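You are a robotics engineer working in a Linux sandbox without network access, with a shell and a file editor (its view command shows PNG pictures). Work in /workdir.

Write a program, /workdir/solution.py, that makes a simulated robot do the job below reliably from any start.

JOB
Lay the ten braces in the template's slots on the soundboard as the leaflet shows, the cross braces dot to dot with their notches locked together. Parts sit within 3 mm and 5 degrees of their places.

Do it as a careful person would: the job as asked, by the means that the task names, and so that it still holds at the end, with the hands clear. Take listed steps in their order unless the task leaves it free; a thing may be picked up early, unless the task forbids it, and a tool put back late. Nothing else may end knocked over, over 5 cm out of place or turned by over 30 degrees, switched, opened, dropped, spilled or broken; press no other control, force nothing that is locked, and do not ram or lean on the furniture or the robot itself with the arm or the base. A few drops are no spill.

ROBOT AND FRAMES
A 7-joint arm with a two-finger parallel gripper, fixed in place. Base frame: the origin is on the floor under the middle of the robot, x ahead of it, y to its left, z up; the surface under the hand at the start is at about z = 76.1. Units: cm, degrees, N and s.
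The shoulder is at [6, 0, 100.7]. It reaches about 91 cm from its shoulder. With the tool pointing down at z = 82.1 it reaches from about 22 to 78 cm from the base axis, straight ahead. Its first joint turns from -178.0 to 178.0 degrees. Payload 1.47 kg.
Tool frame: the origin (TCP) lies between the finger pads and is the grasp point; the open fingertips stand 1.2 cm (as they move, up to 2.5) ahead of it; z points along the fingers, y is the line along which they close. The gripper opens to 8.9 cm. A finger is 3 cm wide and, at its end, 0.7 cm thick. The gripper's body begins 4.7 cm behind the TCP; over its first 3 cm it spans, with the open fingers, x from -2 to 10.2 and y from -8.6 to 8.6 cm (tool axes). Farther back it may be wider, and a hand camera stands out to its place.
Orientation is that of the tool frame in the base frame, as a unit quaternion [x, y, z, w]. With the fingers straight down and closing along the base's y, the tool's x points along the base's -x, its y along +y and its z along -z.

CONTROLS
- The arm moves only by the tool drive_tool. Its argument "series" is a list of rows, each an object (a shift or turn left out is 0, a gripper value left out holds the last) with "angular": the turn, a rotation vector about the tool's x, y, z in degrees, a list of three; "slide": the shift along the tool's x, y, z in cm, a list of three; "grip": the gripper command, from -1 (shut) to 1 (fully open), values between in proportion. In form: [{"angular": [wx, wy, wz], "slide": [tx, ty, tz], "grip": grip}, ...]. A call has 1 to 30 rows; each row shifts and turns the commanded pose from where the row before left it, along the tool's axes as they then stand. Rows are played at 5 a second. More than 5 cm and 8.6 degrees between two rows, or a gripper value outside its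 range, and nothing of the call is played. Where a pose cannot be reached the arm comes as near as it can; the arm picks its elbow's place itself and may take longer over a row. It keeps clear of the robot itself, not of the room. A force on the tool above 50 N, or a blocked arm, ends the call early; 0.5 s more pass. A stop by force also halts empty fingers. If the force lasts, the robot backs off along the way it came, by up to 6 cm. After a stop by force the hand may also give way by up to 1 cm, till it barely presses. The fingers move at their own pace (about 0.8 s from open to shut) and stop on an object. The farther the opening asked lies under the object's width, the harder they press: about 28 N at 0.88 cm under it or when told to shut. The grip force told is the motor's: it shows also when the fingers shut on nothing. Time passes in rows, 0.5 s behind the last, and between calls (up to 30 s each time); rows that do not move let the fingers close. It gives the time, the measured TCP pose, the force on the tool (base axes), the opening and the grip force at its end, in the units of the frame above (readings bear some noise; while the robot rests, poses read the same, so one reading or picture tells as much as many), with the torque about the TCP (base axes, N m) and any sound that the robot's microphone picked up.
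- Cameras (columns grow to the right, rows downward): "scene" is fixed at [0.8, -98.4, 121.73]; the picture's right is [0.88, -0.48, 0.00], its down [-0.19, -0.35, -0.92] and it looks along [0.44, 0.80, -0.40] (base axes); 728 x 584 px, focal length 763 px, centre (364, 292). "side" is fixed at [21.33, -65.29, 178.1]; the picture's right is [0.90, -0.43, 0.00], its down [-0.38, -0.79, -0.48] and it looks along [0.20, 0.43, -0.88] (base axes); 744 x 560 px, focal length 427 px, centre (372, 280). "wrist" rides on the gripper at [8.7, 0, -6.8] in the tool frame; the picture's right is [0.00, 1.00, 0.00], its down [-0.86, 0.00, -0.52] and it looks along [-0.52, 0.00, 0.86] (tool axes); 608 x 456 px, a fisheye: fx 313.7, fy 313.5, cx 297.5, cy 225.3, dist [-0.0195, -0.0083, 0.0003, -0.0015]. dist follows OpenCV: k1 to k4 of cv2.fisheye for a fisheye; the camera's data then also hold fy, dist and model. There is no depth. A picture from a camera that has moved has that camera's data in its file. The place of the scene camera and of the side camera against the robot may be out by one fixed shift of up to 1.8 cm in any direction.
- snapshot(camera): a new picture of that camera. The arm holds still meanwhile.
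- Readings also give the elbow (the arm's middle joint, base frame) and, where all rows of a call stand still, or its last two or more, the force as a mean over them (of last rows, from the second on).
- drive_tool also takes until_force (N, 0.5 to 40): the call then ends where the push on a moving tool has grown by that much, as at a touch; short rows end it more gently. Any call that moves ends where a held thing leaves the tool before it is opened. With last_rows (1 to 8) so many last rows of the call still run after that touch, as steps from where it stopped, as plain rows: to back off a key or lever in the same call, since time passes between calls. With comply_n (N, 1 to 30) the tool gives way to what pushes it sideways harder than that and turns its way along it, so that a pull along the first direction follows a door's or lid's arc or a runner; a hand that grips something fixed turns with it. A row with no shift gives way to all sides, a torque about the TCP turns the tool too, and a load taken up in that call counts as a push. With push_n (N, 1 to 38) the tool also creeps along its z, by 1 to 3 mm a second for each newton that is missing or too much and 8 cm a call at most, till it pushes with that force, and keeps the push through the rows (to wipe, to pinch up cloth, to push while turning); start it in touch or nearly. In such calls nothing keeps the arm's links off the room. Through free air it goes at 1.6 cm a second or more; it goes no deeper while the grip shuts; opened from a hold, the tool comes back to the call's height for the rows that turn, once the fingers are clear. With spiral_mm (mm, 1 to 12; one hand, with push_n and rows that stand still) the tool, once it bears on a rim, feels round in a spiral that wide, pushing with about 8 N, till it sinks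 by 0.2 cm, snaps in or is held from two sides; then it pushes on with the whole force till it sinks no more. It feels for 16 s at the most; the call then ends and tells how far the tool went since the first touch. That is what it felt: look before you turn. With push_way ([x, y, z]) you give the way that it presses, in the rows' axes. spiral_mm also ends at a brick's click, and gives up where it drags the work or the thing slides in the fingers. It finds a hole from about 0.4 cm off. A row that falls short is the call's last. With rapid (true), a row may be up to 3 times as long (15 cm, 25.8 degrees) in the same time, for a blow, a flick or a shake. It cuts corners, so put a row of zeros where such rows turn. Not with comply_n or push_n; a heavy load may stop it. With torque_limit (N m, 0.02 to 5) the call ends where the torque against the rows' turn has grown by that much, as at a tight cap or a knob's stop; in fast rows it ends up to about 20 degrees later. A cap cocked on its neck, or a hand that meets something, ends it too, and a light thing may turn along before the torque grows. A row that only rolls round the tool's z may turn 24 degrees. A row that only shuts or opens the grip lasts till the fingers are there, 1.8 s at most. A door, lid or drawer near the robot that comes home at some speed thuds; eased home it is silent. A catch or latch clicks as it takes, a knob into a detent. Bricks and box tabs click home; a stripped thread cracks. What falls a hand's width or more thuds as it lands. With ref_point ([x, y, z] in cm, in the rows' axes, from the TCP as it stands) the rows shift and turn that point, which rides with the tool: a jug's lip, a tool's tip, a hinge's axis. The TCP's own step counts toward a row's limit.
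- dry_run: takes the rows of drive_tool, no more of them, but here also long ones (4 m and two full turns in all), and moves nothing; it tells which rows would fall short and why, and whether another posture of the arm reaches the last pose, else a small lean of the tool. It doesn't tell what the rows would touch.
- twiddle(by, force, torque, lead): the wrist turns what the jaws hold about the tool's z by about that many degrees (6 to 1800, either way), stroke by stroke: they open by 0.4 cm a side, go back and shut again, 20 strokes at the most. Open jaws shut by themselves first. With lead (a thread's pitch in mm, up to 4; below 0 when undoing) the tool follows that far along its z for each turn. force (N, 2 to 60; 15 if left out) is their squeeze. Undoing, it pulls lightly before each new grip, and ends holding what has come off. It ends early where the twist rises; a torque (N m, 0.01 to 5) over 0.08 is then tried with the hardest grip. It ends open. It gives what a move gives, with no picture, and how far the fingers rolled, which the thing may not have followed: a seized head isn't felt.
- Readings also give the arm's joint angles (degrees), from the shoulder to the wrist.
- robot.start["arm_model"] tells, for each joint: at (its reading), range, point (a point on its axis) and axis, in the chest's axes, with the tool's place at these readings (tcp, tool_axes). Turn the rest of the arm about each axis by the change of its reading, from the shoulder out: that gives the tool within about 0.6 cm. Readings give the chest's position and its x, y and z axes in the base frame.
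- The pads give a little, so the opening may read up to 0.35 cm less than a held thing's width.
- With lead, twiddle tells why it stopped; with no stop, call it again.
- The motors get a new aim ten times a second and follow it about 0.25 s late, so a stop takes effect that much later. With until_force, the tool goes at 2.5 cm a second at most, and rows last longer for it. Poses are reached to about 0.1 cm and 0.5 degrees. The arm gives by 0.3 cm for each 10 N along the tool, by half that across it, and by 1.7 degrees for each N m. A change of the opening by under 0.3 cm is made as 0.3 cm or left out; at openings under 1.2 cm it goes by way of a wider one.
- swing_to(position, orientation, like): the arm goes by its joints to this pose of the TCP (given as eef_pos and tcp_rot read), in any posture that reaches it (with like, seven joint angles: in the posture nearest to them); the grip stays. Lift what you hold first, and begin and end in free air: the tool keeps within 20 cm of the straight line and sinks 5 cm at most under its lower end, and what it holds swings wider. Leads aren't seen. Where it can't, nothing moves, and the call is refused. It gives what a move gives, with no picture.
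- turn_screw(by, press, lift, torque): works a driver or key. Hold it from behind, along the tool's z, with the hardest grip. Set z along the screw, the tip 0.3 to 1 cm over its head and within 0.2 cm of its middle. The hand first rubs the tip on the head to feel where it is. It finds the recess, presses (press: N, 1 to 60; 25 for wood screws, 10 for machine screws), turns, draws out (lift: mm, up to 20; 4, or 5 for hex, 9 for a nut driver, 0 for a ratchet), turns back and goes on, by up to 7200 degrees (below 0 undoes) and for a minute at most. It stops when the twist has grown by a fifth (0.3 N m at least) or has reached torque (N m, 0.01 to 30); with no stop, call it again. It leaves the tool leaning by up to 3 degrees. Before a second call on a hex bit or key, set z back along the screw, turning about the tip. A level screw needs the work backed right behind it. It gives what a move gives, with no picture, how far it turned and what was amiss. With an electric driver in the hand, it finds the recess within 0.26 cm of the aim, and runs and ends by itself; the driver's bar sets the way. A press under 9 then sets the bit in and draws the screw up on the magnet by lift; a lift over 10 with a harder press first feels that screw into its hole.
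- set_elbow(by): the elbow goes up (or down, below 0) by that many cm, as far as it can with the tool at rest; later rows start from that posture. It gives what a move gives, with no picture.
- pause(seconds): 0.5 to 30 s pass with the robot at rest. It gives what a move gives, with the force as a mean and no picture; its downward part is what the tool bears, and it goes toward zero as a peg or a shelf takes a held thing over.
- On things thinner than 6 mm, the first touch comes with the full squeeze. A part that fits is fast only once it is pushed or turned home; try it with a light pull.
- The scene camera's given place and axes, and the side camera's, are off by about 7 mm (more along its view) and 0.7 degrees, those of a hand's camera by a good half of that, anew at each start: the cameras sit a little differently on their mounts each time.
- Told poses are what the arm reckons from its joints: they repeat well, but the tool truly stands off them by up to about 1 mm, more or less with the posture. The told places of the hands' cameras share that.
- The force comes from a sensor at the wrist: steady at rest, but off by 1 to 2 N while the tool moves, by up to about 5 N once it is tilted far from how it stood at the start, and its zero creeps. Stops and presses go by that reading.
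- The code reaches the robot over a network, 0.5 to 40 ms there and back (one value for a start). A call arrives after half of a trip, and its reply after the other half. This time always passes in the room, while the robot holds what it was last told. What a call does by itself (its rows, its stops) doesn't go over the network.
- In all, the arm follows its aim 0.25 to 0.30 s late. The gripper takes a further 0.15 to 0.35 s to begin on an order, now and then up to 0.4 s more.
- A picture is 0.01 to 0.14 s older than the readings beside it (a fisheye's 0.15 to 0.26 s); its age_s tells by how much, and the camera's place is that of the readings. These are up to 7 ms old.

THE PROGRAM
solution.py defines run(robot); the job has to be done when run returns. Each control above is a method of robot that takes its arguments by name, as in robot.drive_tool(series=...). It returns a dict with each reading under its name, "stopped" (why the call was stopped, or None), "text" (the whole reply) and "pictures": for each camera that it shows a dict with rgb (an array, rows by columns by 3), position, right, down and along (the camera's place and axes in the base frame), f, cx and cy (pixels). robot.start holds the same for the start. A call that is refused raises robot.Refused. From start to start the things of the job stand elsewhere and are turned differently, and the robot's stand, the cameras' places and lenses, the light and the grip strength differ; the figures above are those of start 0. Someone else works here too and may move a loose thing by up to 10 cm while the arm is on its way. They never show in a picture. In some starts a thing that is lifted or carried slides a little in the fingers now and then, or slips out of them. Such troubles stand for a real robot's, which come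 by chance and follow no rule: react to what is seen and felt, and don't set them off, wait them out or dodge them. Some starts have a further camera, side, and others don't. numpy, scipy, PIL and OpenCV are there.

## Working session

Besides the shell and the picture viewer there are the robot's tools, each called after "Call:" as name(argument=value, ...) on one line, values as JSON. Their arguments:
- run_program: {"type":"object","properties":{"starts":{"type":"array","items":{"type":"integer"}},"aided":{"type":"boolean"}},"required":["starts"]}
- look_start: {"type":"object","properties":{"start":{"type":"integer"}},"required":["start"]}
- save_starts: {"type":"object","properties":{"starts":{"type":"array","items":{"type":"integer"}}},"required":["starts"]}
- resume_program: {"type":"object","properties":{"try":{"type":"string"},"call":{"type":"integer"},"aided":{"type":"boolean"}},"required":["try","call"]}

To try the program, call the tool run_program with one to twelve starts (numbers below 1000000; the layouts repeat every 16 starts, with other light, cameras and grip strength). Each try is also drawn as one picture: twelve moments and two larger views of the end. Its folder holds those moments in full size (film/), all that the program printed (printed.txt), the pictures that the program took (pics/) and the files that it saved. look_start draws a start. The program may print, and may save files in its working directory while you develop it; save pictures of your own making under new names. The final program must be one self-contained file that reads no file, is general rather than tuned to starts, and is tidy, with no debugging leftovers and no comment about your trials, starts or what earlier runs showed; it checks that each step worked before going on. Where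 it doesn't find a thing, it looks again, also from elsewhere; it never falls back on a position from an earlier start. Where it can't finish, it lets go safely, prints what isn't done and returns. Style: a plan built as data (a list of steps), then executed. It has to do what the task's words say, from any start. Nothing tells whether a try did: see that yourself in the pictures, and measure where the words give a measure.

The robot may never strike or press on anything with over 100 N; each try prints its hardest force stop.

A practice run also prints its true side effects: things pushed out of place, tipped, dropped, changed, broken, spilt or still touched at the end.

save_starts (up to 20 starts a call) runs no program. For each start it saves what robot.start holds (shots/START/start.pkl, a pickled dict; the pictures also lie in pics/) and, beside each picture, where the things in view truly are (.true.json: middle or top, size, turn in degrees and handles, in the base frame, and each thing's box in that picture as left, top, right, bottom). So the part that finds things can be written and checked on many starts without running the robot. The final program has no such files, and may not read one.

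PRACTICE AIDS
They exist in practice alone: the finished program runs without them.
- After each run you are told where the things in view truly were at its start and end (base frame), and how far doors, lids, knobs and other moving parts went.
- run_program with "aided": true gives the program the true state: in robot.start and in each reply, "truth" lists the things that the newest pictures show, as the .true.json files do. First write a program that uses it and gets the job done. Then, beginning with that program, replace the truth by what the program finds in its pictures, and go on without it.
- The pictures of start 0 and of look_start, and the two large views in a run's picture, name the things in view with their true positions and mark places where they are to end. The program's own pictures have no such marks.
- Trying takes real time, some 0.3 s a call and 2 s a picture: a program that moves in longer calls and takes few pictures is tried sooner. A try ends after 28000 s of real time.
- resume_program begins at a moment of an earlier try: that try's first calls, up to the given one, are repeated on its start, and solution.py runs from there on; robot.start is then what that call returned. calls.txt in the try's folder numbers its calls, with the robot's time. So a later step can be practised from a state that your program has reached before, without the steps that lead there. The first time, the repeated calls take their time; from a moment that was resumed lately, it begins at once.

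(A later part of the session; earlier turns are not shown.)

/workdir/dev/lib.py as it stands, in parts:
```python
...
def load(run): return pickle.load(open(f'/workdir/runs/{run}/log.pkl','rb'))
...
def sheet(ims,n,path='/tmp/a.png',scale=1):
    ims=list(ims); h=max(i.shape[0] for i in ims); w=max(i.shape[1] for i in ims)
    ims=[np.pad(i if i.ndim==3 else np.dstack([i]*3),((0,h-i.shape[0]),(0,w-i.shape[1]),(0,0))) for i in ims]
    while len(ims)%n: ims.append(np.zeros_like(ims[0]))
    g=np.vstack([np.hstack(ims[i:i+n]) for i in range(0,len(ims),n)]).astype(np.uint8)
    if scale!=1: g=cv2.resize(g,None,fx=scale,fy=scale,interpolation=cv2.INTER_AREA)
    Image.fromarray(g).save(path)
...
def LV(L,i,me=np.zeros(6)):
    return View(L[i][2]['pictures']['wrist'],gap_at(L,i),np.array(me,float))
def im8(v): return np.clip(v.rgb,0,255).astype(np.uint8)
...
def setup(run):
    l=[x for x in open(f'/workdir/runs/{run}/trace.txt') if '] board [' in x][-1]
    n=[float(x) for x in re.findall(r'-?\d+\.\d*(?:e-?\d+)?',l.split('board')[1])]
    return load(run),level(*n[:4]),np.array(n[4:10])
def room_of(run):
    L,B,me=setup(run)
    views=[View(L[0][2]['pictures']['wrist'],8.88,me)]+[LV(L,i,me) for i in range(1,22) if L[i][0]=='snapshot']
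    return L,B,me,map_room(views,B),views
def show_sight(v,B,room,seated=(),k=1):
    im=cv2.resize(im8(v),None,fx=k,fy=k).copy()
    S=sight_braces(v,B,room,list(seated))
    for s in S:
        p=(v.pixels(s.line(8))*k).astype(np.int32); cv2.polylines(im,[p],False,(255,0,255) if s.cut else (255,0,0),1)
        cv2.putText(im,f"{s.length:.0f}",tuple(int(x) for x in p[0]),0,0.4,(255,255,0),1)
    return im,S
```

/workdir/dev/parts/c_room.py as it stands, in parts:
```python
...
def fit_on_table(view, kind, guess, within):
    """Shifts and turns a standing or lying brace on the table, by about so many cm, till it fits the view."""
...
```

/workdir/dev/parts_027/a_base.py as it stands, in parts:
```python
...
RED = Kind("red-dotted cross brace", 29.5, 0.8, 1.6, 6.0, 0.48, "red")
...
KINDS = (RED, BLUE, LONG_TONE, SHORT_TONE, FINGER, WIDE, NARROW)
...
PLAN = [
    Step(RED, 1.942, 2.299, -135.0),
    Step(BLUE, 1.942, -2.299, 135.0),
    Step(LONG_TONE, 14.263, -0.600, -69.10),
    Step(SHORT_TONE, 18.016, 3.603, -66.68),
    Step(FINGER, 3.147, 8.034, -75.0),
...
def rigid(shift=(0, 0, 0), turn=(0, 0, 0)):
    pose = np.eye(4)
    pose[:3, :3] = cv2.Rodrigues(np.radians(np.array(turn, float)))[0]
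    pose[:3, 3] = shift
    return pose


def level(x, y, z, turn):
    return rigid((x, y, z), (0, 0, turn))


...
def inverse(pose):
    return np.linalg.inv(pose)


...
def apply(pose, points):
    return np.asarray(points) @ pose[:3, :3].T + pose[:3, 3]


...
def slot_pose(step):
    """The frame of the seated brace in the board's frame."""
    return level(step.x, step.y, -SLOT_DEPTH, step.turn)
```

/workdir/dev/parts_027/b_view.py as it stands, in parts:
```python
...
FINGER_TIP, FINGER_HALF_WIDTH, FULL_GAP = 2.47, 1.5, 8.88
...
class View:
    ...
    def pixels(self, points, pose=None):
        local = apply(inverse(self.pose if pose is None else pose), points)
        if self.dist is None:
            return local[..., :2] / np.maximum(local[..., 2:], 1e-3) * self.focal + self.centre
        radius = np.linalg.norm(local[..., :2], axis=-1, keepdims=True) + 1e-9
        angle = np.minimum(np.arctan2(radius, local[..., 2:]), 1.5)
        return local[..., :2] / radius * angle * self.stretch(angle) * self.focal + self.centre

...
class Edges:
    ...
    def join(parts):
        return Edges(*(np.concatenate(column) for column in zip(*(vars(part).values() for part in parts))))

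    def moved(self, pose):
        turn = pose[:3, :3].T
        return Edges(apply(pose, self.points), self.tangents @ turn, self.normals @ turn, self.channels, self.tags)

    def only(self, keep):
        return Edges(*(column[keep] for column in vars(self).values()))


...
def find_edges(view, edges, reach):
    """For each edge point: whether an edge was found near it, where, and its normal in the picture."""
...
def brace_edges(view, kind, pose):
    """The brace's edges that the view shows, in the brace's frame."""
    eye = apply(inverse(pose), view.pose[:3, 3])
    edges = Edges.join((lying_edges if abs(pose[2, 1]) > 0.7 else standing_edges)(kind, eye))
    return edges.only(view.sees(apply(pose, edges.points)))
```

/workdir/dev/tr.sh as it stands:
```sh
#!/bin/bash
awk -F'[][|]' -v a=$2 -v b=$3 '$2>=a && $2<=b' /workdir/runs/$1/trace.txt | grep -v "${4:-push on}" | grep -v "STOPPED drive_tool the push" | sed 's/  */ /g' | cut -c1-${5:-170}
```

```bash
cd /workdir; dev/tr.sh 032_start37 150 250 "board seen\|verify" 190 | head -40;  dev/tr.sh 032_start33 982 1030 "board seen\|verify" 170 | head -30; dev/tr.sh 032_start38 810 832 "board seen\|verify" 170 | head -30
```

```text
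[151|32] TELL toppled blue-dotted cross brace 90
[155|33] sightings 7 (40.9,22.6,176 L29.2) (54.2,34.8,144 L18.8)
[155|33] grasp 0.69 True [ 0. 0. -3.22 0. 0. 0. ] [0. 0. 0.] [ 32.929 11.688 0. 140.252 -0.004 28.052 -143.064]
[159|34] identify blue-dotted cross brace False [41.15 23.423 74.252] 175.88 {back:1.00 side:0.99 taper:1.00}
[159|34] grasp 0.11 True [ 0. 0. -2.821 -0. -0. -180. ] [-13.342 -0. -0. ] [ 37.265 17.227 0. 130.722 -15.015 41.942 53.448]
[167|35] closed None 0.0 [ 0.068 -0.061 -0.27 0.02 0.169 -0.294] [0.0, 1.3, 5.5]
[168|35] ===== blue-dotted cross brace 287.8
[168|35] grasp 1.04 True [-0.502 0. -3.435 0. -6. 0. ] [ 0. -0. 0.] [ 33.99 9.102 0. 145.395 -10.336 21.08 -132.383]
[172|36] identify blue-dotted cross brace False [41.103 22.486 74.253] 175.69 {back:1.00 side:0.99 taper:1.00}
[172|36] grasp 0.01 True [ 0. 0. -2.821 -0. -0. -180. ] [13.342 -0. -0. ] [ 30.139 9.482 0. 146.189 34.02 19.875 2.781]
[177|37] identify blue-dotted cross brace False [40.713 22.424 74.254] 175.69 {front:1.00 side:0.97 taper:1.00}
[180|37] closed None 1.61 [-0.037 0.035 -0.027 -0.022 -0.16 -0.025] [0.1, 0.6, 1.2]
[183|37] STOPPED drive_tool stopped in row 7: the held thing left the tool; the commanded pose is now the measured one
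[183|37] TEXT heard: thud
[183|37] TROUBLE it slipped out of the fingers
[196|41] ===== blue-dotted cross brace 332.4
[199|42] sightings 8 (42.5,29.6,-166 L32.7)
[202|43] sightings 9 
[205|44] sightings 9 
[208|45] sightings 9 
[211|46] sightings 8 (54.2,34.9,143 L18.9)
[214|47] sightings 9 
[217|48] sightings 9 
[220|49] sightings 9 (55.4,34.7,155 L12.7c)
[223|50] sightings 8 (54.3,34.9,144 L18.9)
[226|51] sightings 9 
[229|52] sightings 9 
[233|53] sightings 9 
[237|54] sightings 5 (49.4,-37.9,-179 L20.2) (28.3,-45.7,92 L4.7) (41.5,-47.0,73 L4.9) (37.6,-44.4,95 L4.7)
[240|55] sightings 7 (49.6,-37.8,-179 L20.2) (66.9,-49.7,103 L14.2)
[243|56] sightings 8 (66.8,-49.7,102 L14.3)
[246|57] sightings 9 
[249|58] sightings 8 (56.1,-57.5,60 L14.1)
[249|58] TROUBLE it was not found, or could not be taken
[982|209] TELL toppled wide transverse brace None
[986|210] sightings 2 (68.0,22.8,-157 L20.6)
[986|210] ===== wide transverse brace 1531.8
[986|210] grasp 0.01 True [-1.2 0. -3.22 0. 0. 0. ] [ -0. -0. -180.] [20.218 53.565 0. 69.441 0.003 56.993 -2.937]
[990|211] identify wide transverse brace False [67.713 23.498 74.421] -156.79 {back:1.00 front:1.00 side:1.00 taper:1.00}
[990|211] grasp 0.05 True [ 0. 0. -2.96 -0. -0. -180. ] [21.738 0. 0. ] [ 12.721 55.095 0. 68.031 24.087 63.179 -22.671]
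[995|212] identify wide transverse brace False [67.718 23.547 74.423] -156.72 {back:1.00 front:0.60 side:1.00 taper:1.00}
[998|212] STOPPED drive_tool stopped in row 1: the held thing left the tool; the commanded pose is now the measured one
[998|212] closed None 0.0 [ 0.092 -0.054 -0.407 0.058 -0.072 0.151] [-2.1, 0.3, -0.5]
[1003|213] sightings 2 (67.7,23.7,-157 L20.5)
[1003|213] grasp 0.0 True [-1.2 0. -3.22 0. 0. 0. ] [ -0. -0. -180.] [21.074 53.682 0. 69.229 0.003 57.088 -1.889]
[1007|214] identify wide transverse brace False [67.422 24.435 74.421] -156.98 {back:1.00 front:1.00 side:1.00 taper:1.00}
[1007|214] grasp 0.34 True [ -0.6 -0. -2.96 -0. -0. -180. ] [21.738 -0. 0. ] [ 13.613 56.327 0. 65.892 24.069 63.637 -21.328]
[1012|215] identify wide transverse brace False [67.432 24.469 74.422] -156.92 {back:1.00 front:0.40 side:1.00 taper:1.00}
[1015|215] STOPPED drive_tool stopped in row 1: the held thing left the tool; the commanded pose is now the measured one
[1015|215] closed None 0.0 [ 0.155 0.005 -0.549 -0.133 0.208 0.148] [-2.4, -0.2, -1.0]
[1020|216] sightings 2 (67.5,24.4,-157 L20.6)
[1023|217] sightings 3 
[1026|218] sightings 3 
[1029|219] sightings 3 
[810|164] TELL toppled wide transverse brace None
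[814|165] sightings 1 (67.8,24.1,52 L20.5)
[814|165] ===== wide transverse brace 1247.3
[814|165] grasp 0.06 True [-1.2 0. -3.22 0. 0. 0. ] [0. 0. 0.] [ 21.797 54.057 0. 68.471 0.003 57.476 -29.929]
[818|166] identify wide transverse brace False [68.469 23.567 74.482] 51.62 {back:1.00 front:1.00 side:1.00 taper:1.00}
[818|166] grasp 0.01 True [ 0. 0. -2.96 0. 0. 0. ] [21.738 -0. 0. ] [ 26.686 45.37 0. 87.813 -30.481 41.455 -2.779]
[823|167] identify wide transverse brace False [68.524 23.536 74.484] 51.46 {back:1.00 front:1.00 side:1.00 taper:1.00}
[826|167] closed None 1.84 [-0.046 0.02 0.034 0.293 -0.088 -0.067] [-0.9, 0.8, 1.1]
[831|167] STOPPED drive_tool stopped in row 8: the held thing left the tool; the commanded pose is now the measured one
[831|167] TEXT heard: thud
[831|167] TROUBLE it slipped out of the fingers
```

```bash
cd /workdir; dev/tr.sh 032_start41 770 785 "board seen\|verify" 170 | head; dev/tr.sh 032_start44 880 893 "board seen\|verify" 170; python3 - <<'E'
import pickle,numpy as np
for run,idx in (('41',range(780,785)),('44',range(889,894))):
  L=pickle.load(open(f'/workdir/runs/032_start{run}/log.pkl','rb'))
  for i in idx:
    r=L[i][2]
    print(i,L[i][0],str(L[i][1])[:60],r.get('eef_pos'),r.get('finger_gap'),r.get('ft_force'),(r.get('stopped') or '')[:50])
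E
dev/tr.sh 032_start44 82 310 "board seen\|verify\|sightings . $" 170 | head -32
```

```text
[771|151] sightings 1 (56.0,14.5,47 L20.6)
[771|151] grasp 0.06 True [-1.2 0. -3.22 0. 0. 0. ] [ 0. 0. -0.] [ 16.756 28.063 0. 114.206 -0.006 37.732 -30.04 ]
[775|152] identify wide transverse brace False [55.404 14.986 74.429] 46.81 {back:1.00 front:1.00 side:1.00 taper:1.00}
[775|152] grasp 0.1 True [ 0. 0. -2.96 0. 0. 0. ] [-21.738 0. 0. ] [ 8.746 35.751 0. 100.479 19.856 59.147 -50.612]
[780|153] identify wide transverse brace False [55.381 15.008 74.431] 46.84 {back:1.00 front:1.00 side:1.00 taper:1.00}
[783|153] STOPPED drive_tool stopped in row 1: the force on the tool passed its limit at 50 N (the readings are from after the stop); the commanded pose is now the measur
[783|153] closed None 0.0 [ 0.026 0.133 -0.494 -0.152 0.037 -0.088] [-0.8, -0.2, 1.2]
[880|182] sightings 8 (45.8,37.4,-176 L29.6) (48.2,33.4,4 L29.3b)
[880|182] grasp 0.58 True [ 0. 0. -3.22 0. 0. 0. ] [0. 0. 0.] [ 43.215 30.375 0. 110.311 0.002 39.314 -140.962]
[884|183] identify red-dotted cross brace False [45.936 36.711 74.222] -175.93 {back:1.00 side:0.98 taper:1.00}
[884|183] grasp 0.4 True [ -0.6 -0. -2.821 -0. -0. -180. ] [-13.342 -0. 0. ] [ 46.695 37.758 0. 96.809 -11.939 55.149 50.294]
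[889|184] identify red-dotted cross brace False [45.485 36.597 74.222] -175.9 {front:1.00 side:1.00 taper:1.00}
[892|184] STOPPED drive_tool stopped in row 1: the force on the tool passed its limit at 50 N (the readings are from after the stop); the commanded pose is now the measur
[892|184] closed None 0.0 [ 0.014 -0.048 -0.33 0.017 -0.025 0.062] [-0.5, 0.3, 1.5]
780 snapshot {'camera': 'wrist'} None None None 
781 drive_tool {'series': [{'slide': [0.0015066778610943743, -0.03023574835 [57.27, 13.19, 79.03] 2.16 [-0.1, 0.1, -0.2] 
782 drive_tool {'series': [{'slide': [1.4210854715202004e-14, -4.4408920985 [56.66, 13.81, 76.95] 2.16 [-0.6, 0.2, 0.4] stopped in row 25: the force on the tool changed b
783 drive_tool {'series': [{'grip': -1.0}]} [56.91, 13.61, 77.34] 0.0 [-0.8, -0.2, 1.2] stopped in row 1: the force on the tool passed its
784 drive_tool {'series': [{'slide': [-7.105427357601002e-15, 1.33226762955 [59.57, 11.13, 86.6] 0.0 [-0.4, 0.0, -0.1] 
889 snapshot {'camera': 'wrist'} None None None 
890 drive_tool {'series': [{'slide': [-0.22988714447493663, 0.0395827856402 [45.96, 38.56, 78.87] 2.09 [-0.6, 0.7, 0.3] 
891 drive_tool {'series': [{'slide': [-7.105427357601002e-15, -8.8817841970 [45.99, 38.0, 76.8] 2.04 [-0.5, -0.1, 0.7] stopped in row 25: the force on the tool changed b
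892 drive_tool {'series': [{'grip': -1.0}]} [45.99, 38.13, 77.07] 0.0 [-0.5, 0.3, 1.5] stopped in row 1: the force on the tool passed its
893 drive_tool {'series': [{'slide': [-7.105427357601002e-15, 3.55271367880 [45.73, 40.43, 86.72] 0.0 [-0.7, 0.4, 0.4] 
[82|17] TELL flipped red-dotted cross brace 180
[82|17] ===== red-dotted cross brace 145.5
[82|17] grasp 1.03 True [ 0. 0. -3.22 0. 0. 0. ] [ 0. 0. -0.] [ 41.666 29.825 0. 111.245 0.002 38.931 -149.558]
[86|18] identify red-dotted cross brace True [47.845 36.338 73.821] -168.96 {back:1.00 dot:0.00 side:1.00}
[86|18] identify red-dotted cross brace True [47.845 36.337 73.821] 11.04 {dot:0.06 front:1.00 side:1.00}
[86|18] identify blue-dotted cross brace True [47.845 36.338 73.821] -168.96 {back:1.00 dot:0.00 side:1.00}
[86|18] identify blue-dotted cross brace True [47.845 36.338 73.821] 11.04 {dot:0.00 front:1.00 side:1.00}
[90|19] sightings 7 (48.3,27.8,4 L29.2b) (46.3,36.0,-169 L30.4) (53.9,23.2,178 L18.8)
[90|19] grasp 1.02 True [ 0. 0. -3.22 0. 0. 0. ] [0. 0. 0.] [ 41.743 29.5 0. 111.794 0.002 38.706 -149.434]
[94|20] identify red-dotted cross brace True [47.863 36.325 73.821] -168.95 {back:1.00 dot:0.00 side:1.00}
[94|20] identify red-dotted cross brace True [47.865 36.324 73.821] 11.04 {dot:0.06 front:1.00 side:1.00}
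[94|20] identify blue-dotted cross brace True [47.865 36.325 73.821] -168.95 {back:1.00 dot:0.00 side:1.00}
[94|20] identify blue-dotted cross brace True [47.865 36.325 73.821] 11.05 {dot:0.00 front:1.00 side:1.00}
[98|21] sightings 7 (48.2,27.8,4 L29.3b) (46.3,36.0,-169 L30.3) (54.0,23.2,178 L19.0)
[101|22] sightings 10 
[104|23] sightings 10 
[107|24] sightings 10 
[110|25] sightings 9 (54.1,23.3,178 L19.0)
[113|26] sightings 10 
[116|27] sightings 10 
[119|28] sightings 10 
[122|29] sightings 10 
[125|30] sightings 10 
[128|31] sightings 7 (48.5,-33.8,173 L20.4) (36.1,-51.9,-177 L4.7) (41.9,-43.7,-164 L4.9)
[131|32] sightings 7 (48.8,-33.8,173 L20.4) (63.7,-43.9,-174 L14.3) (53.1,-42.9,102 L4.9)
[134|33] sightings 10 
[137|34] sightings 8 (41.9,-43.8,-164 L4.9) (36.2,-51.8,-179 L4.9)
[140|35] sightings 8 (63.7,-43.8,-174 L14.4) (58.8,-56.2,90 L14.3)
[146|37] fallen [61.166 38.888 75.15 ] [31.495 33.071 75.084]
[146|37] grasp 3.06 False [ 0. 0. -2.59 0. 0. 0. ] [ -0. 0. -180.] [ 41.748 29.434 0. 111.902 -0.1 38.557 30.733]
[153|37] closed None 0.8 [-0.006 -0.002 0.487 -0.022 0.103 -0.158] [-0.1, 0.0, 0.6]
[155|37] set down [46.324 35.972 73.821] 11.250164910045523
```

```bash
cd /workdir; cat > /tmp/t1.py <<'E'
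exec(open('/workdir/dev/lib.py').read())
ims=[]
L,B,me,room,views=room_of('032_start37')
v=LV(L,199,me); im,S=show_sight(v,B,room,[(RED,B@slot_pose(PLAN[0]))]); ims.append(im)
L,B,me,room,views=room_of('032_start47')
for i in range(447,510):
    if L[i][0]=='snapshot' and len(ims)<6 and i not in (456,): 
        ims.append(im8(LV(L,i,me))); print(i)
sheet(ims,3)
E
python3 /tmp/t1.py; dev/tr.sh 032_start47 447 550 "board seen" 170 | head -40
```

```text
447
451
454
457
462
[447|84] TELL flipped finger brace 180
[447|84] ===== finger brace 775.0
[447|84] grasp 0.01 True [ 0. 0. -3.22 0. 0. 0. ] [ -0. -0. -180.] [-53.034 12.516 0. 139.144 0.009 28.347 -2.989]
[451|85] identify finger brace True [ 30.635 -33.204 73.806] 124.45 {back:0.00 foot:1.00 front:0.00 side:0.95}
[451|85] grasp 0.0 True [ 0. 0. -3.22 0. 0. 0. ] [ 0. -0. -180.] [-53.44 11.401 0. 140.803 0.009 27.803 2.104]
[454|86] identify finger brace True [ 30.518 -33.04 73.807] 124.8 {back:1.00 foot:1.00 front:0.00 side:0.99}
[456|86] closed None 0.63 [-0.002 0.057 -0.043 0. -0. 0.241] [0.0, -0.5, 0.5]
[457|87] held [ 0.158 -0.056 0. -0. -0. -0.01 ] {foot:0.00 front:1.00 side:0.93}
[465|89] same [-0. -0. -0. -0. 0. -0.] {front:0.00 side:0.86}
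[465|89] slid [-0.006 -0.011 -0.249 0. -0.009 -0.005] {front:1.00 side:1.00}
[465|89] hover error [-0.002 -0.011 0.893 -0.041 -0.081 0.022]
[466|89] DOWN finger brace 0 [-0.001 0.01 0.22 0.129 0.099 0.125] [-0.3, -0.8, 0.3]
[467|89] STOPPED drive_tool stopped in row 2: it sank and bears again, or is held from two sides; the commanded pose is now the measured one
[468|89] spiral [-0.321 0.029 0.18 0.227 -0.03 -0.23 ] [-0.3, -0.6, 0.2]
[469|89] STOPPED drive_tool stopped in row 2: it sank and bears again, or is held from two sides; the commanded pose is now the measured one
[470|89] spiral [ 0.007 -0.063 0.19 -0.311 0.272 -0.23 ] [-0.2, -0.4, 0.4]
[474|90] seated [-0.395 -0.058 0.014 -1.368 -0. 0.019] {back:1.00 foot:1.00 front:0.00 side:1.00}
[474|90] TROUBLE it did not stay upright in its slot
[487|94] verify red-dotted cross brace [-0.021 0.037 0.119 -0.344 0.263 -0.02 ] 476 1.0
[487|94] verify blue-dotted cross brace [-0.095 -0.056 0.123 -0.006 -0.008 -0.039] 500 1.0
[487|94] verify long tone bar [ 0.013 -0.014 0.223 1.119 0.089 0.004] 330 1.0
[487|94] verify short tone bar [-0.03 0.016 0.313 2.106 0.161 0.103] 204 1.0
[487|94] ===== finger brace 849.5
[490|95] sightings 5 (33.8,-3.0,-165 L4.9cB)
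[490|95] grasp 0.14 True [ 0. 0. -3.22 0. 0. 0. ] [ -0. -0. -180.] [-39.774 42.514 0. 89.29 0.008 48.202 68.717]
[494|96] identify finger brace True [ 53.664 -39.342 73.806] 71.82 {back:1.00 foot:0.00 front:1.00 side:1.00}
[494|96] grasp 0.14 True [ 0. 0. -3.22 0. 0. 0. ] [ 0. 0. -180.] [-39.55 42.246 0. 89.763 0.008 47.997 68.625]
[497|97] identify finger brace True [ 53.663 -39.272 73.807] 71.74 {back:1.00 foot:1.00 front:1.00 side:1.00}
[499|97] closed None 0.63 [-0.007 0.016 -0.043 -0.093 -0.067 -0.282] [-0.3, -0.3, 0.7]
[500|98] held [ 0.011 -0.044 0. 0. -0. 0.01 ] {foot:1.00 front:1.00 side:1.00}
[509|100] same [ 0. -0.001 -0. 0. 0. -0. ] {foot:0.00 front:0.00 side:0.93}
[509|100] slid [ 0.021 -0.006 -0.092 -0. 0.215 -0.008] {foot:0.00 front:1.00 side:1.00}
[509|100] TROUBLE it has slid in the fingers
[509|100] set down [30.463 20.918 73.806] 14.941991697941152
[514|100] set [ 0.008 -0.018 -0.25 0.069 0.356 -0.129]
[530|104] verify red-dotted cross brace [-0.025 0.04 0.136 -0.045 0.249 -0.021] 476 1.0
[530|104] verify blue-dotted cross brace [-0.088 -0.066 0.11 -0.293 0.083 -0.045] 500 1.0
[530|104] verify long tone bar [0.014 0.014 0.191 1.283 0.148 0.059] 331 1.0
[530|104] verify short tone bar [-0.04 0.015 0.309 1.567 -0.059 -0.069] 206 1.0
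[530|104] ===== finger brace 919.5
```

View /tmp/a.png

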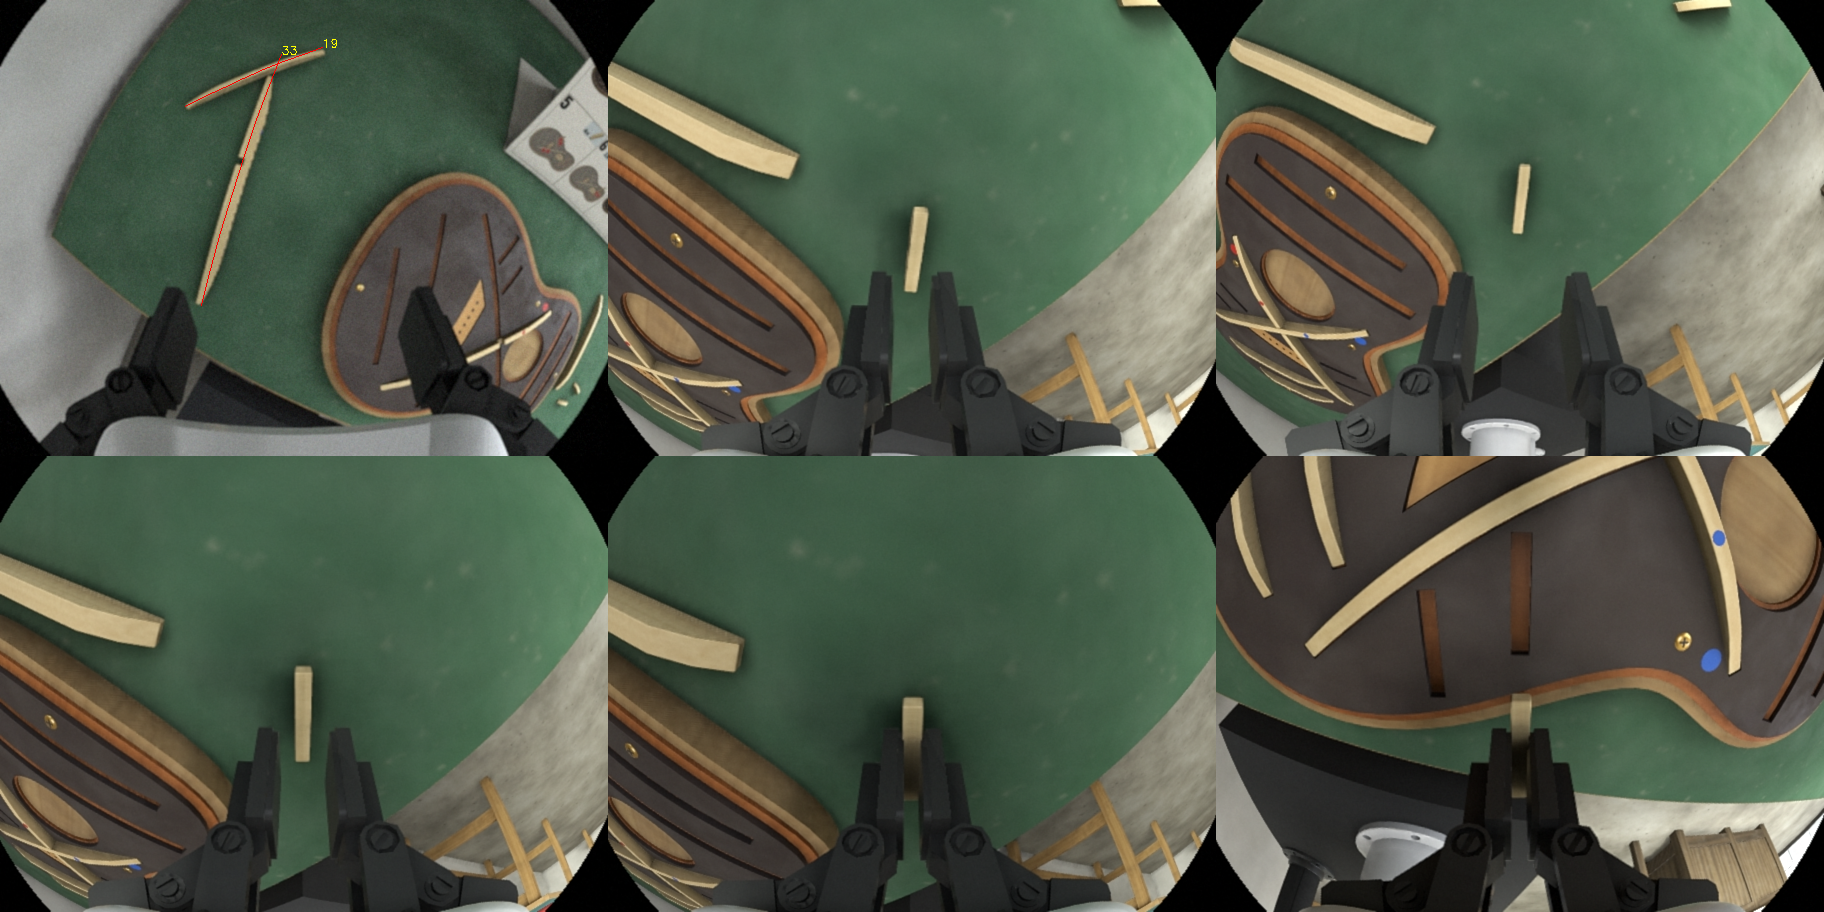

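```bash
cd /workdir; dev/tr.sh 032_start44 155 560 "board seen\|verify\|sightings\|identify blue" 130 | grep -v "dot:0.0" | head -36; cat > /tmp/t2.py <<'E'
exec(open('/workdir/dev/lib.py').read())
trace=lambda *a:None
import collections
def cases(run):
    L,B,me=setup(run); prev=-9
    for l in open(f'/workdir/runs/{run}/trace.txt'):
        m=re.match(r'\[(\d+)\|\d+\]   identify (.*) True \[(.*?)\] (\S+) \{(.*)\}',l)
        if m and 'side:1' in l.replace('side:0.9','side:1'):
            i=int(m[1]); kind=[k for k in KINDS if k.name==m[2]][0]
            if L[i][0]!='snapshot' or kind.dot: continue
            v=LV(L,i,me)
            if v.gap<kind.width+2: continue
            p=level(*map(float,m[3].split()),float(m[4]))
            T=[t for t in L[i][2]['truth'] if 'tilt' in t]
            t=min(T,key=lambda t:np.linalg.norm(np.array(t['centre'][:2])-p[:2,3]))
            if t['name']==kind.name: yield v,kind,p,t['tilt']
out=collections.defaultdict(list)
for d in sorted(glob.glob('/workdir/runs/027_start*')+glob.glob('/workdir/runs/032_start*')):
    for v,kind,p,tilt in cases(d.split('/')[-1]):
        res=[]
        for k in (kind,replace(kind,end_height=kind.height)):
            q,_=fit_on_table(v,k,p,1.0); e=brace_edges(v,k,q); e=e.only((e.tags=='front')|(e.tags=='back'))
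            f,at,ac=find_edges(v,e.moved(q),6); miss=np.where(f,np.abs(np.sum((v.pixels(apply(q,e.points))-at)*ac,1)),6)
            res.append(sum(np.median(miss[e.tags==t]) for t in set(e.tags)) if len(set(e.tags))==2 else np.nan)
        out[kind.name[:6],tilt].append(res)
for k,v in sorted(out.items()):
    v=np.array(v); print(k,len(v),'nan',np.isnan(v[:,0]).sum(),'upright',np.nanpercentile(v[:,0],[0,50,90,100]).round(1),'flipped',np.nanpercentile(v[:,1],[0,10,50,100]).round(1))
E
python3 /tmp/t2.py 2>&1 | grep -v Warn
```

```text
[155|37] set down [46.324 35.972 73.821] 11.250164910045523
[159|37] set [ 0.011 0.003 -0.656 -0.022 0.228 0. ]
[161|37] grasp 0.06 True [ 0. 0. -3.22 0. 0. 0. ] [0. 0. 0.] [ 41.725 29.498 0. 111.798 0.002 38.704 30.473]
[170|39] grasp 1.02 True [ 0. 0. -3.22 0. 0. 0. ] [0. 0. 0.] [ 41.656 29.418 0. 111.933 0.002 38.649 -149.462]
[226|57] fallen [61.162 38.767 75.189] [31.515 33.004 75.097]
[226|57] grasp 3.06 False [ 0. 0. -2.59 0. 0. 0. ] [ 0. -0. -180.] [ 41.675 29.294 0. 112.096 -0.141 38.46 30.785]
[233|57] closed None 0.8 [ 0.024 0.019 0.553 -0.239 -0.083 -0.25 ] [0.0, 0.1, 0.5]
[235|57] set down [46.321 35.828 73.821] 11.250311497086914
[240|57] set [ 0.037 -0.71 -0.859 -0.106 -0.214 -0.206]
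[242|57] grasp 0.06 True [ 0. 0. -3.22 0. 0. 0. ] [ 0. 0. -0.] [ 41.613 29.351 0. 112.047 0.002 38.603 30.361]
[247|58] identify red-dotted cross brace False [46.497 34.517 74.222] 10.94 {back:1.00 side:0.98 taper:1.00}
[247|58] grasp 0.09 True [ 0. 0. -2.821 0. 0. 0. ] [13.342 0. 0. ] [ 45.447 34.087 0. 103.405 -14.156 51.028 44.255]
[250|59] identify red-dotted cross brace False [46.239 34.402 74.221] 11.0 {back:1.00 side:0.95 taper:1.00}
[253|59] STOPPED drive_tool stopped in row 1: the held thing left the tool; the commanded pose is now the measured one
[253|59] closed None 0.0 [ 0.039 -0.04 -0.431 -0.037 -0.035 0.135] [-0.4, -0.1, 1.3]
[258|60] grasp 1.06 True [ 0. 0. -3.22 0. 0. 0. ] [0. 0. 0.] [ 40.364 28.482 0. 113.512 0.002 38.006 -150.27 ]
[262|61] identify red-dotted cross brace False [46.861 33.906 74.222] -169.47 {back:1.00 side:0.98 taper:1.00}
[262|61] grasp 0.39 True [ -0.6 -0. -2.821 -0. -0. -180. ] [-13.342 -0. -0. ] [ 44.391 34.65 0. 102.465 -14.214 51.287 43.592]
[275|64] grasp 0.6 True [ 0. 0. -3.22 0. 0. 0. ] [0. 0. 0.] [ 47.97 28.154 0. 114.065 0.002 37.782 -141.424]
[279|65] identify red-dotted cross brace False [41.378 38.726 74.222] -170.62 {back:1.00 side:0.99 taper:1.00}
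[279|65] grasp 0.1 True [ 0. 0. -2.821 -0. -0. -180. ] [-13.342 0. 0. ] [ 52.164 34.045 0. 103.197 -12.314 52.557 51.126]
[284|66] identify red-dotted cross brace False [40.953 38.584 74.222] -170.58 {front:1.00 side:1.00 taper:1.00}
[287|66] closed None 0.0 [ 0.003 -0.108 -0.395 0.189 0.175 0.086] [-1.4, 0.6, 5.8]
[288|66] STOPPED drive_tool stopped in row 3: the held thing left the tool; the commanded pose is now the measured one
[292|67] grasp 0.65 True [ 0. 0. -3.22 0. 0. 0. ] [0. 0. 0.] [ 47.397 27.415 0. 115.304 0.002 37.281 -142.378]
[296|68] identify red-dotted cross brace False [41.548 38.03 74.222] -170.23 {back:1.00 side:0.98 taper:1.00}
[296|68] grasp 0.4 True [ -0.6 -0. -2.821 -0. -0. -180. ] [-13.342 0. -0. ] [ 51.196 33.994 0. 103.327 -12.632 52.282 50.017]
[301|69] identify red-dotted cross brace False [41.048 37.829 74.222] -170.21 {front:1.00 side:1.00 taper:1.00}
[304|69] STOPPED drive_tool stopped in row 1: the held thing left the tool; the commanded pose is now the measured one
[304|69] closed None 0.0 [ 0.038 -0.11 -0.385 0.184 0.27 -0.108] [-0.2, 0.4, 1.4]
[309|70] TROUBLE it was not found, or could not be taken
[309|70] ===== red-dotted cross brace 487.6
[309|70] grasp 0.72 True [ 0. 0. -3.22 0. 0. 0. ] [ 0. 0. -0.] [ 46.682 26.528 0. 116.787 0.002 36.686 -143.717]
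[313|71] identify red-dotted cross brace False [41.774 37.176 74.222] -169.65 {back:1.00 side:0.99 taper:1.00}
[313|71] grasp 1.59 True [ -0.544 -0. -3.037 9.42 -0. -179.753] [-13.342 0. 0. ] [49.19 36.154 0. 98.738 -7.631 58.446 44.298]
[318|72] identify red-dotted cross brace False [41.299 37.001 74.222] -169.63 {front:1.00 side:1.00 taper:1.00}
Traceback (most recent call last):
  File "/tmp/t2.py", line 19, in <module>
    for v,kind,p,tilt in cases(d.split('/')[-1]):
                         ~~~~~^^^^^^^^^^^^^^^^^^
  File "/tmp/t2.py", line 15, in cases
    t=min(T,key=lambda t:np.linalg.norm(np.array(t['centre'][:2])-p[:2,3]))
ValueError: min() iterable argument is empty
```

```bash
cd /workdir; sed -i "s/            t=min(T,key/            if not T: continue\n            t=min(T,key/" /tmp/t2.py; python3 /tmp/t2.py 2>&1 | grep -v Warn; cat > dev/aslant.py <<'E'
import sys; exec(open('/workdir/dev/lib.py').read())
for p in sys.argv[1:]:
  for d in sorted(glob.glob(f'/workdir/runs/{p}_start*')):
    L=pickle.load(open(d+'/log.pkl','rb')); ls=open(d+'/trace.txt').readlines(); g=None; out=[]
    for l in ls:
        if '] grasp' in l: g=l
        if '] fallen' in l: g=None
        if 'identify' in l: last=l
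        if '] closed' in l and g and ' True ' in g and 'False [' in last:
            i=int(l[1:].split('|')[0]); j=max(k for k in range(i) if L[k][0]=='snapshot'); r=L[i-1][2]
            if 'eef_pos' not in r: continue
            tool=rigid(r['eef_pos'],Rotation.from_quat(r['tcp_rot']).as_rotvec(degrees=True))
            T=[t for t in L[j][2]['truth'] if t.get('tilt')==90]
            if not T: continue
            t=min(T,key=lambda t:np.linalg.norm(np.array(t['centre'])-tool[:3,3])); c=apply(inverse(tool),t['centre'])
            s=np.sign(tool[2,1])
            out.append(f"{t['name'][:4]} y{c[1]*s:+.2f} z{apply(tool,(0,0,FINGER_TIP))[2]-74:.2f} g{L[i][2]['finger_gap']:.2f}")
    print(d[-7:],' | '.join(out[:9]))
E
python3 dev/aslant.py 032
```

```text
('finger', 0) 70 nan 0 upright [0.1 1.  1.8 2.6] flipped [0.5 1.3 2.  3. ]
('finger', 180) 18 nan 0 upright [2.4 4.4 5.1 5.3] flipped [0.1 0.2 1.5 2.1]
('long t', 0) 20 nan 0 upright [0.5 0.9 1.3 1.4] flipped [6.  6.  6.  6.2]
('narrow', 0) 22 nan 0 upright [0.1 0.8 1.  1.3] flipped [5.7 5.7 6.  6.1]
('short ', 0) 21 nan 0 upright [0.  0.7 1.  1.2] flipped [5.9 6.  6.  6.1]
('short ', 180) 4 nan 0 upright [6.  6.1 6.1 6.1] flipped [0.1 0.3 0.8 1.1]
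('wide t', 0) 13 nan 0 upright [0.1 0.6 0.9 0.9] flipped [6.  6.  6.  6.1]
start33 red- y+0.04 z0.43 g0.00 | red- y-0.02 z1.64 g0.00 | red- y-0.06 z1.65 g0.00 | red- y+0.06 z0.41 g1.66 | blue y+0.00 z0.39 g1.66 | long y-0.17 z0.31 g1.44 | shor y+0.04 z0.32 g1.48 | shor y-0.13 z0.35 g1.44 | shor y+0.08 z0.32 g1.44
start37 red- y-0.05 z0.37 g1.63 | red- y-0.18 z0.37 g1.63 | blue y+0.02 z0.41 g0.00 | blue y+0.15 z0.38 g1.61
start38 red- y+0.00 z0.44 g0.00 | red- y+0.07 z0.44 g1.65 | blue y-0.03 z0.43 g1.65 | long y+0.10 z0.34 g0.00 | long y+0.12 z0.35 g1.43 | shor y-0.13 z0.35 g1.49 | shor y-0.08 z0.36 g1.43 | fing y+0.01 z0.34 g1.35 | fing y-0.14 z0.36 g1.35
start41 red- y-0.05 z0.43 g1.64 | blue y-0.01 z0.42 g0.00 | blue y-0.01 z0.43 g1.60 | long y-0.01 z0.33 g1.44 | shor y+0.06 z0.35 g1.44 | fing y+0.06 z0.34 g1.36 | wide y-0.02 z0.66 g0.00 | wide y-0.07 z0.66 g0.00 | wide y+0.03 z0.67 g0.00
start44 red- y-0.05 z0.58 g1.64 | red- y-0.14 z0.41 g0.00 | red- y-0.03 z0.43 g0.00 | red- y-0.13 z0.42 g0.00 | red- y-0.09 z0.55 g0.00 | red- y-0.12 z0.42 g0.00 | red- y-0.10 z0.42 g0.00 | red- y-0.15 z0.42 g0.00 | red- y-0.10 z0.56 g0.00
start47 red- y-0.11 z0.40 g1.65 | blue y-0.06 z0.37 g0.00 | blue y+0.10 z0.36 g1.65 | long y+0.20 z0.26 g1.44 | shor y+0.13 z0.27 g1.44 | fing y-0.09 z0.28 g1.41
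```

```bash
cd /workdir; dev/tr.sh 032_start47 626 800 "board seen\|identify\|hover\|grasp" 150 | grep -v "verify [ls]" | head -40
```

```text
[626|127] same [-0. -0.001 0. 0. -0. -0. ] {foot:0.00 front:1.00 side:1.00}
[626|127] slid [-0.035 -0.011 -0.067 0. -0.315 -0.011] {foot:0.00 front:1.00 side:1.00}
[626|127] TROUBLE it has slid in the fingers
[626|127] set down [30.491 20.818 73.806] 14.827657897842286
[631|127] set [ 0.096 0.057 -0.001 -0.242 0.084 0.227]
[647|131] verify red-dotted cross brace [-0.025 0.045 0.143 -0.029 0.236 -0.03 ] 476 1.0
[647|131] verify blue-dotted cross brace [-0.096 -0.063 0.115 -0.356 -0.062 -0.036] 500 1.0
[647|131] ===== finger brace 1095.0
[656|133] closed None 0.63 [ 0.017 -0.035 -0.093 0.015 -0.114 0.195] [0.2, -0.8, 0.2]
[657|134] held [-0.049 -0.053 0. 0. 0. -0.003] {foot:1.00 front:1.00 side:1.00}
[665|136] same [ 0. -0.001 -0. 0. 0. -0. ] {foot:0.60 front:1.00 side:1.00}
[666|136] DOWN finger brace 0 [ 0.034 -0.054 1.301 0.015 0.114 0.132] [0.0, -1.2, 1.5]
[668|136] spiral [ 0.271 -0.027 1.291 -0.212 0.143 0.132] [0.1, -0.8, 1.6]
[670|136] spiral [ 0.365 0.258 1.301 0.128 0.099 -0.11 ] [-0.2, -1.4, 1.1]
[672|136] spiral [ 0.387 0.587 1.301 -0.311 0.272 0.003] [-0.2, -0.5, 1.2]
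[675|137] same [-0.001 -0. 0. 0. -0. -0. ] {foot:0.80 front:1.00 side:0.64}
[677|138] same [-0. -0. 0. 0. -0. -0.] {foot:0.40 front:1.00 side:0.57}
[677|138] slid [ 0.018 -0.004 0.067 0. 0.622 0.002] {foot:0.40 front:1.00 side:0.57}
[677|138] TROUBLE it has slid in the fingers
[677|138] set down [33.607 21.037 73.806] 14.928771239203513
[682|138] set [ 0.072 0.081 0.019 -0.114 -0.015 0.341]
[698|142] verify red-dotted cross brace [-0.013 -0.071 0.18 -6.085 0.248 -0.034] 476 0.58
[698|142] verify blue-dotted cross brace [-0.045 -0.033 0.273 -0.476 -0.643 0.033] 500 1.0
[698|142] ===== red-dotted cross brace 1213.3
[701|143] sightings 4 (39.4,-4.1,135 L28.8B) (43.8,-4.3,-135 L28.8B) (35.1,-2.8,-166 L7.8B) (35.0,21.5,170 L2.4c)
[702|143] REFUSED swing_to it found no way there; nothing moved
[708|145] fallen [ 49.795 -14.632 76.689] [29.016 6.293 76.928]
[716|145] closed None 1.23 [-0.006 -0.168 -0.387 -0.177 0.041 -0.171] [2.9, 2.4, 0.5]
[718|145] STOPPED drive_tool stopped in row 3: the held thing left the tool; the commanded pose is now the measured one
[718|145] TROUBLE it slipped out of the fingers
[731|149] ===== red-dotted cross brace 1259.7
[734|150] sightings 5 (39.3,-4.3,135 L28.7B) (33.8,21.0,-163 L4.7c) (34.8,-2.9,-166 L7.1B)
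[740|152] fallen [ 34.048 -14.449 77.68 ] [54.092 5.947 77.053]
[748|152] closed None 0.81 [ 0.02 -0.113 0.195 0.218 -0.145 0.317] [-1.8, 1.3, 0.7]
[750|152] set down [62.085 -1.242 73.806] 75.39025247945986
[754|152] set [ 0.03 0.023 -0.839 -0.062 -0.482 -0.068]
[758|152] REFUSED swing_to it found no way there; nothing moved
[765|154] fallen [ 49.415 -14.538 77.29 ] [29.169 5.754 77.417]
[773|154] closed None 0.81 [ 0.007 -0.049 0.174 -0.194 0.086 -0.037] [0.1, -0.8, 0.1]
[775|154] set down [51.284 22.614 73.806] -45.02850874527762
```

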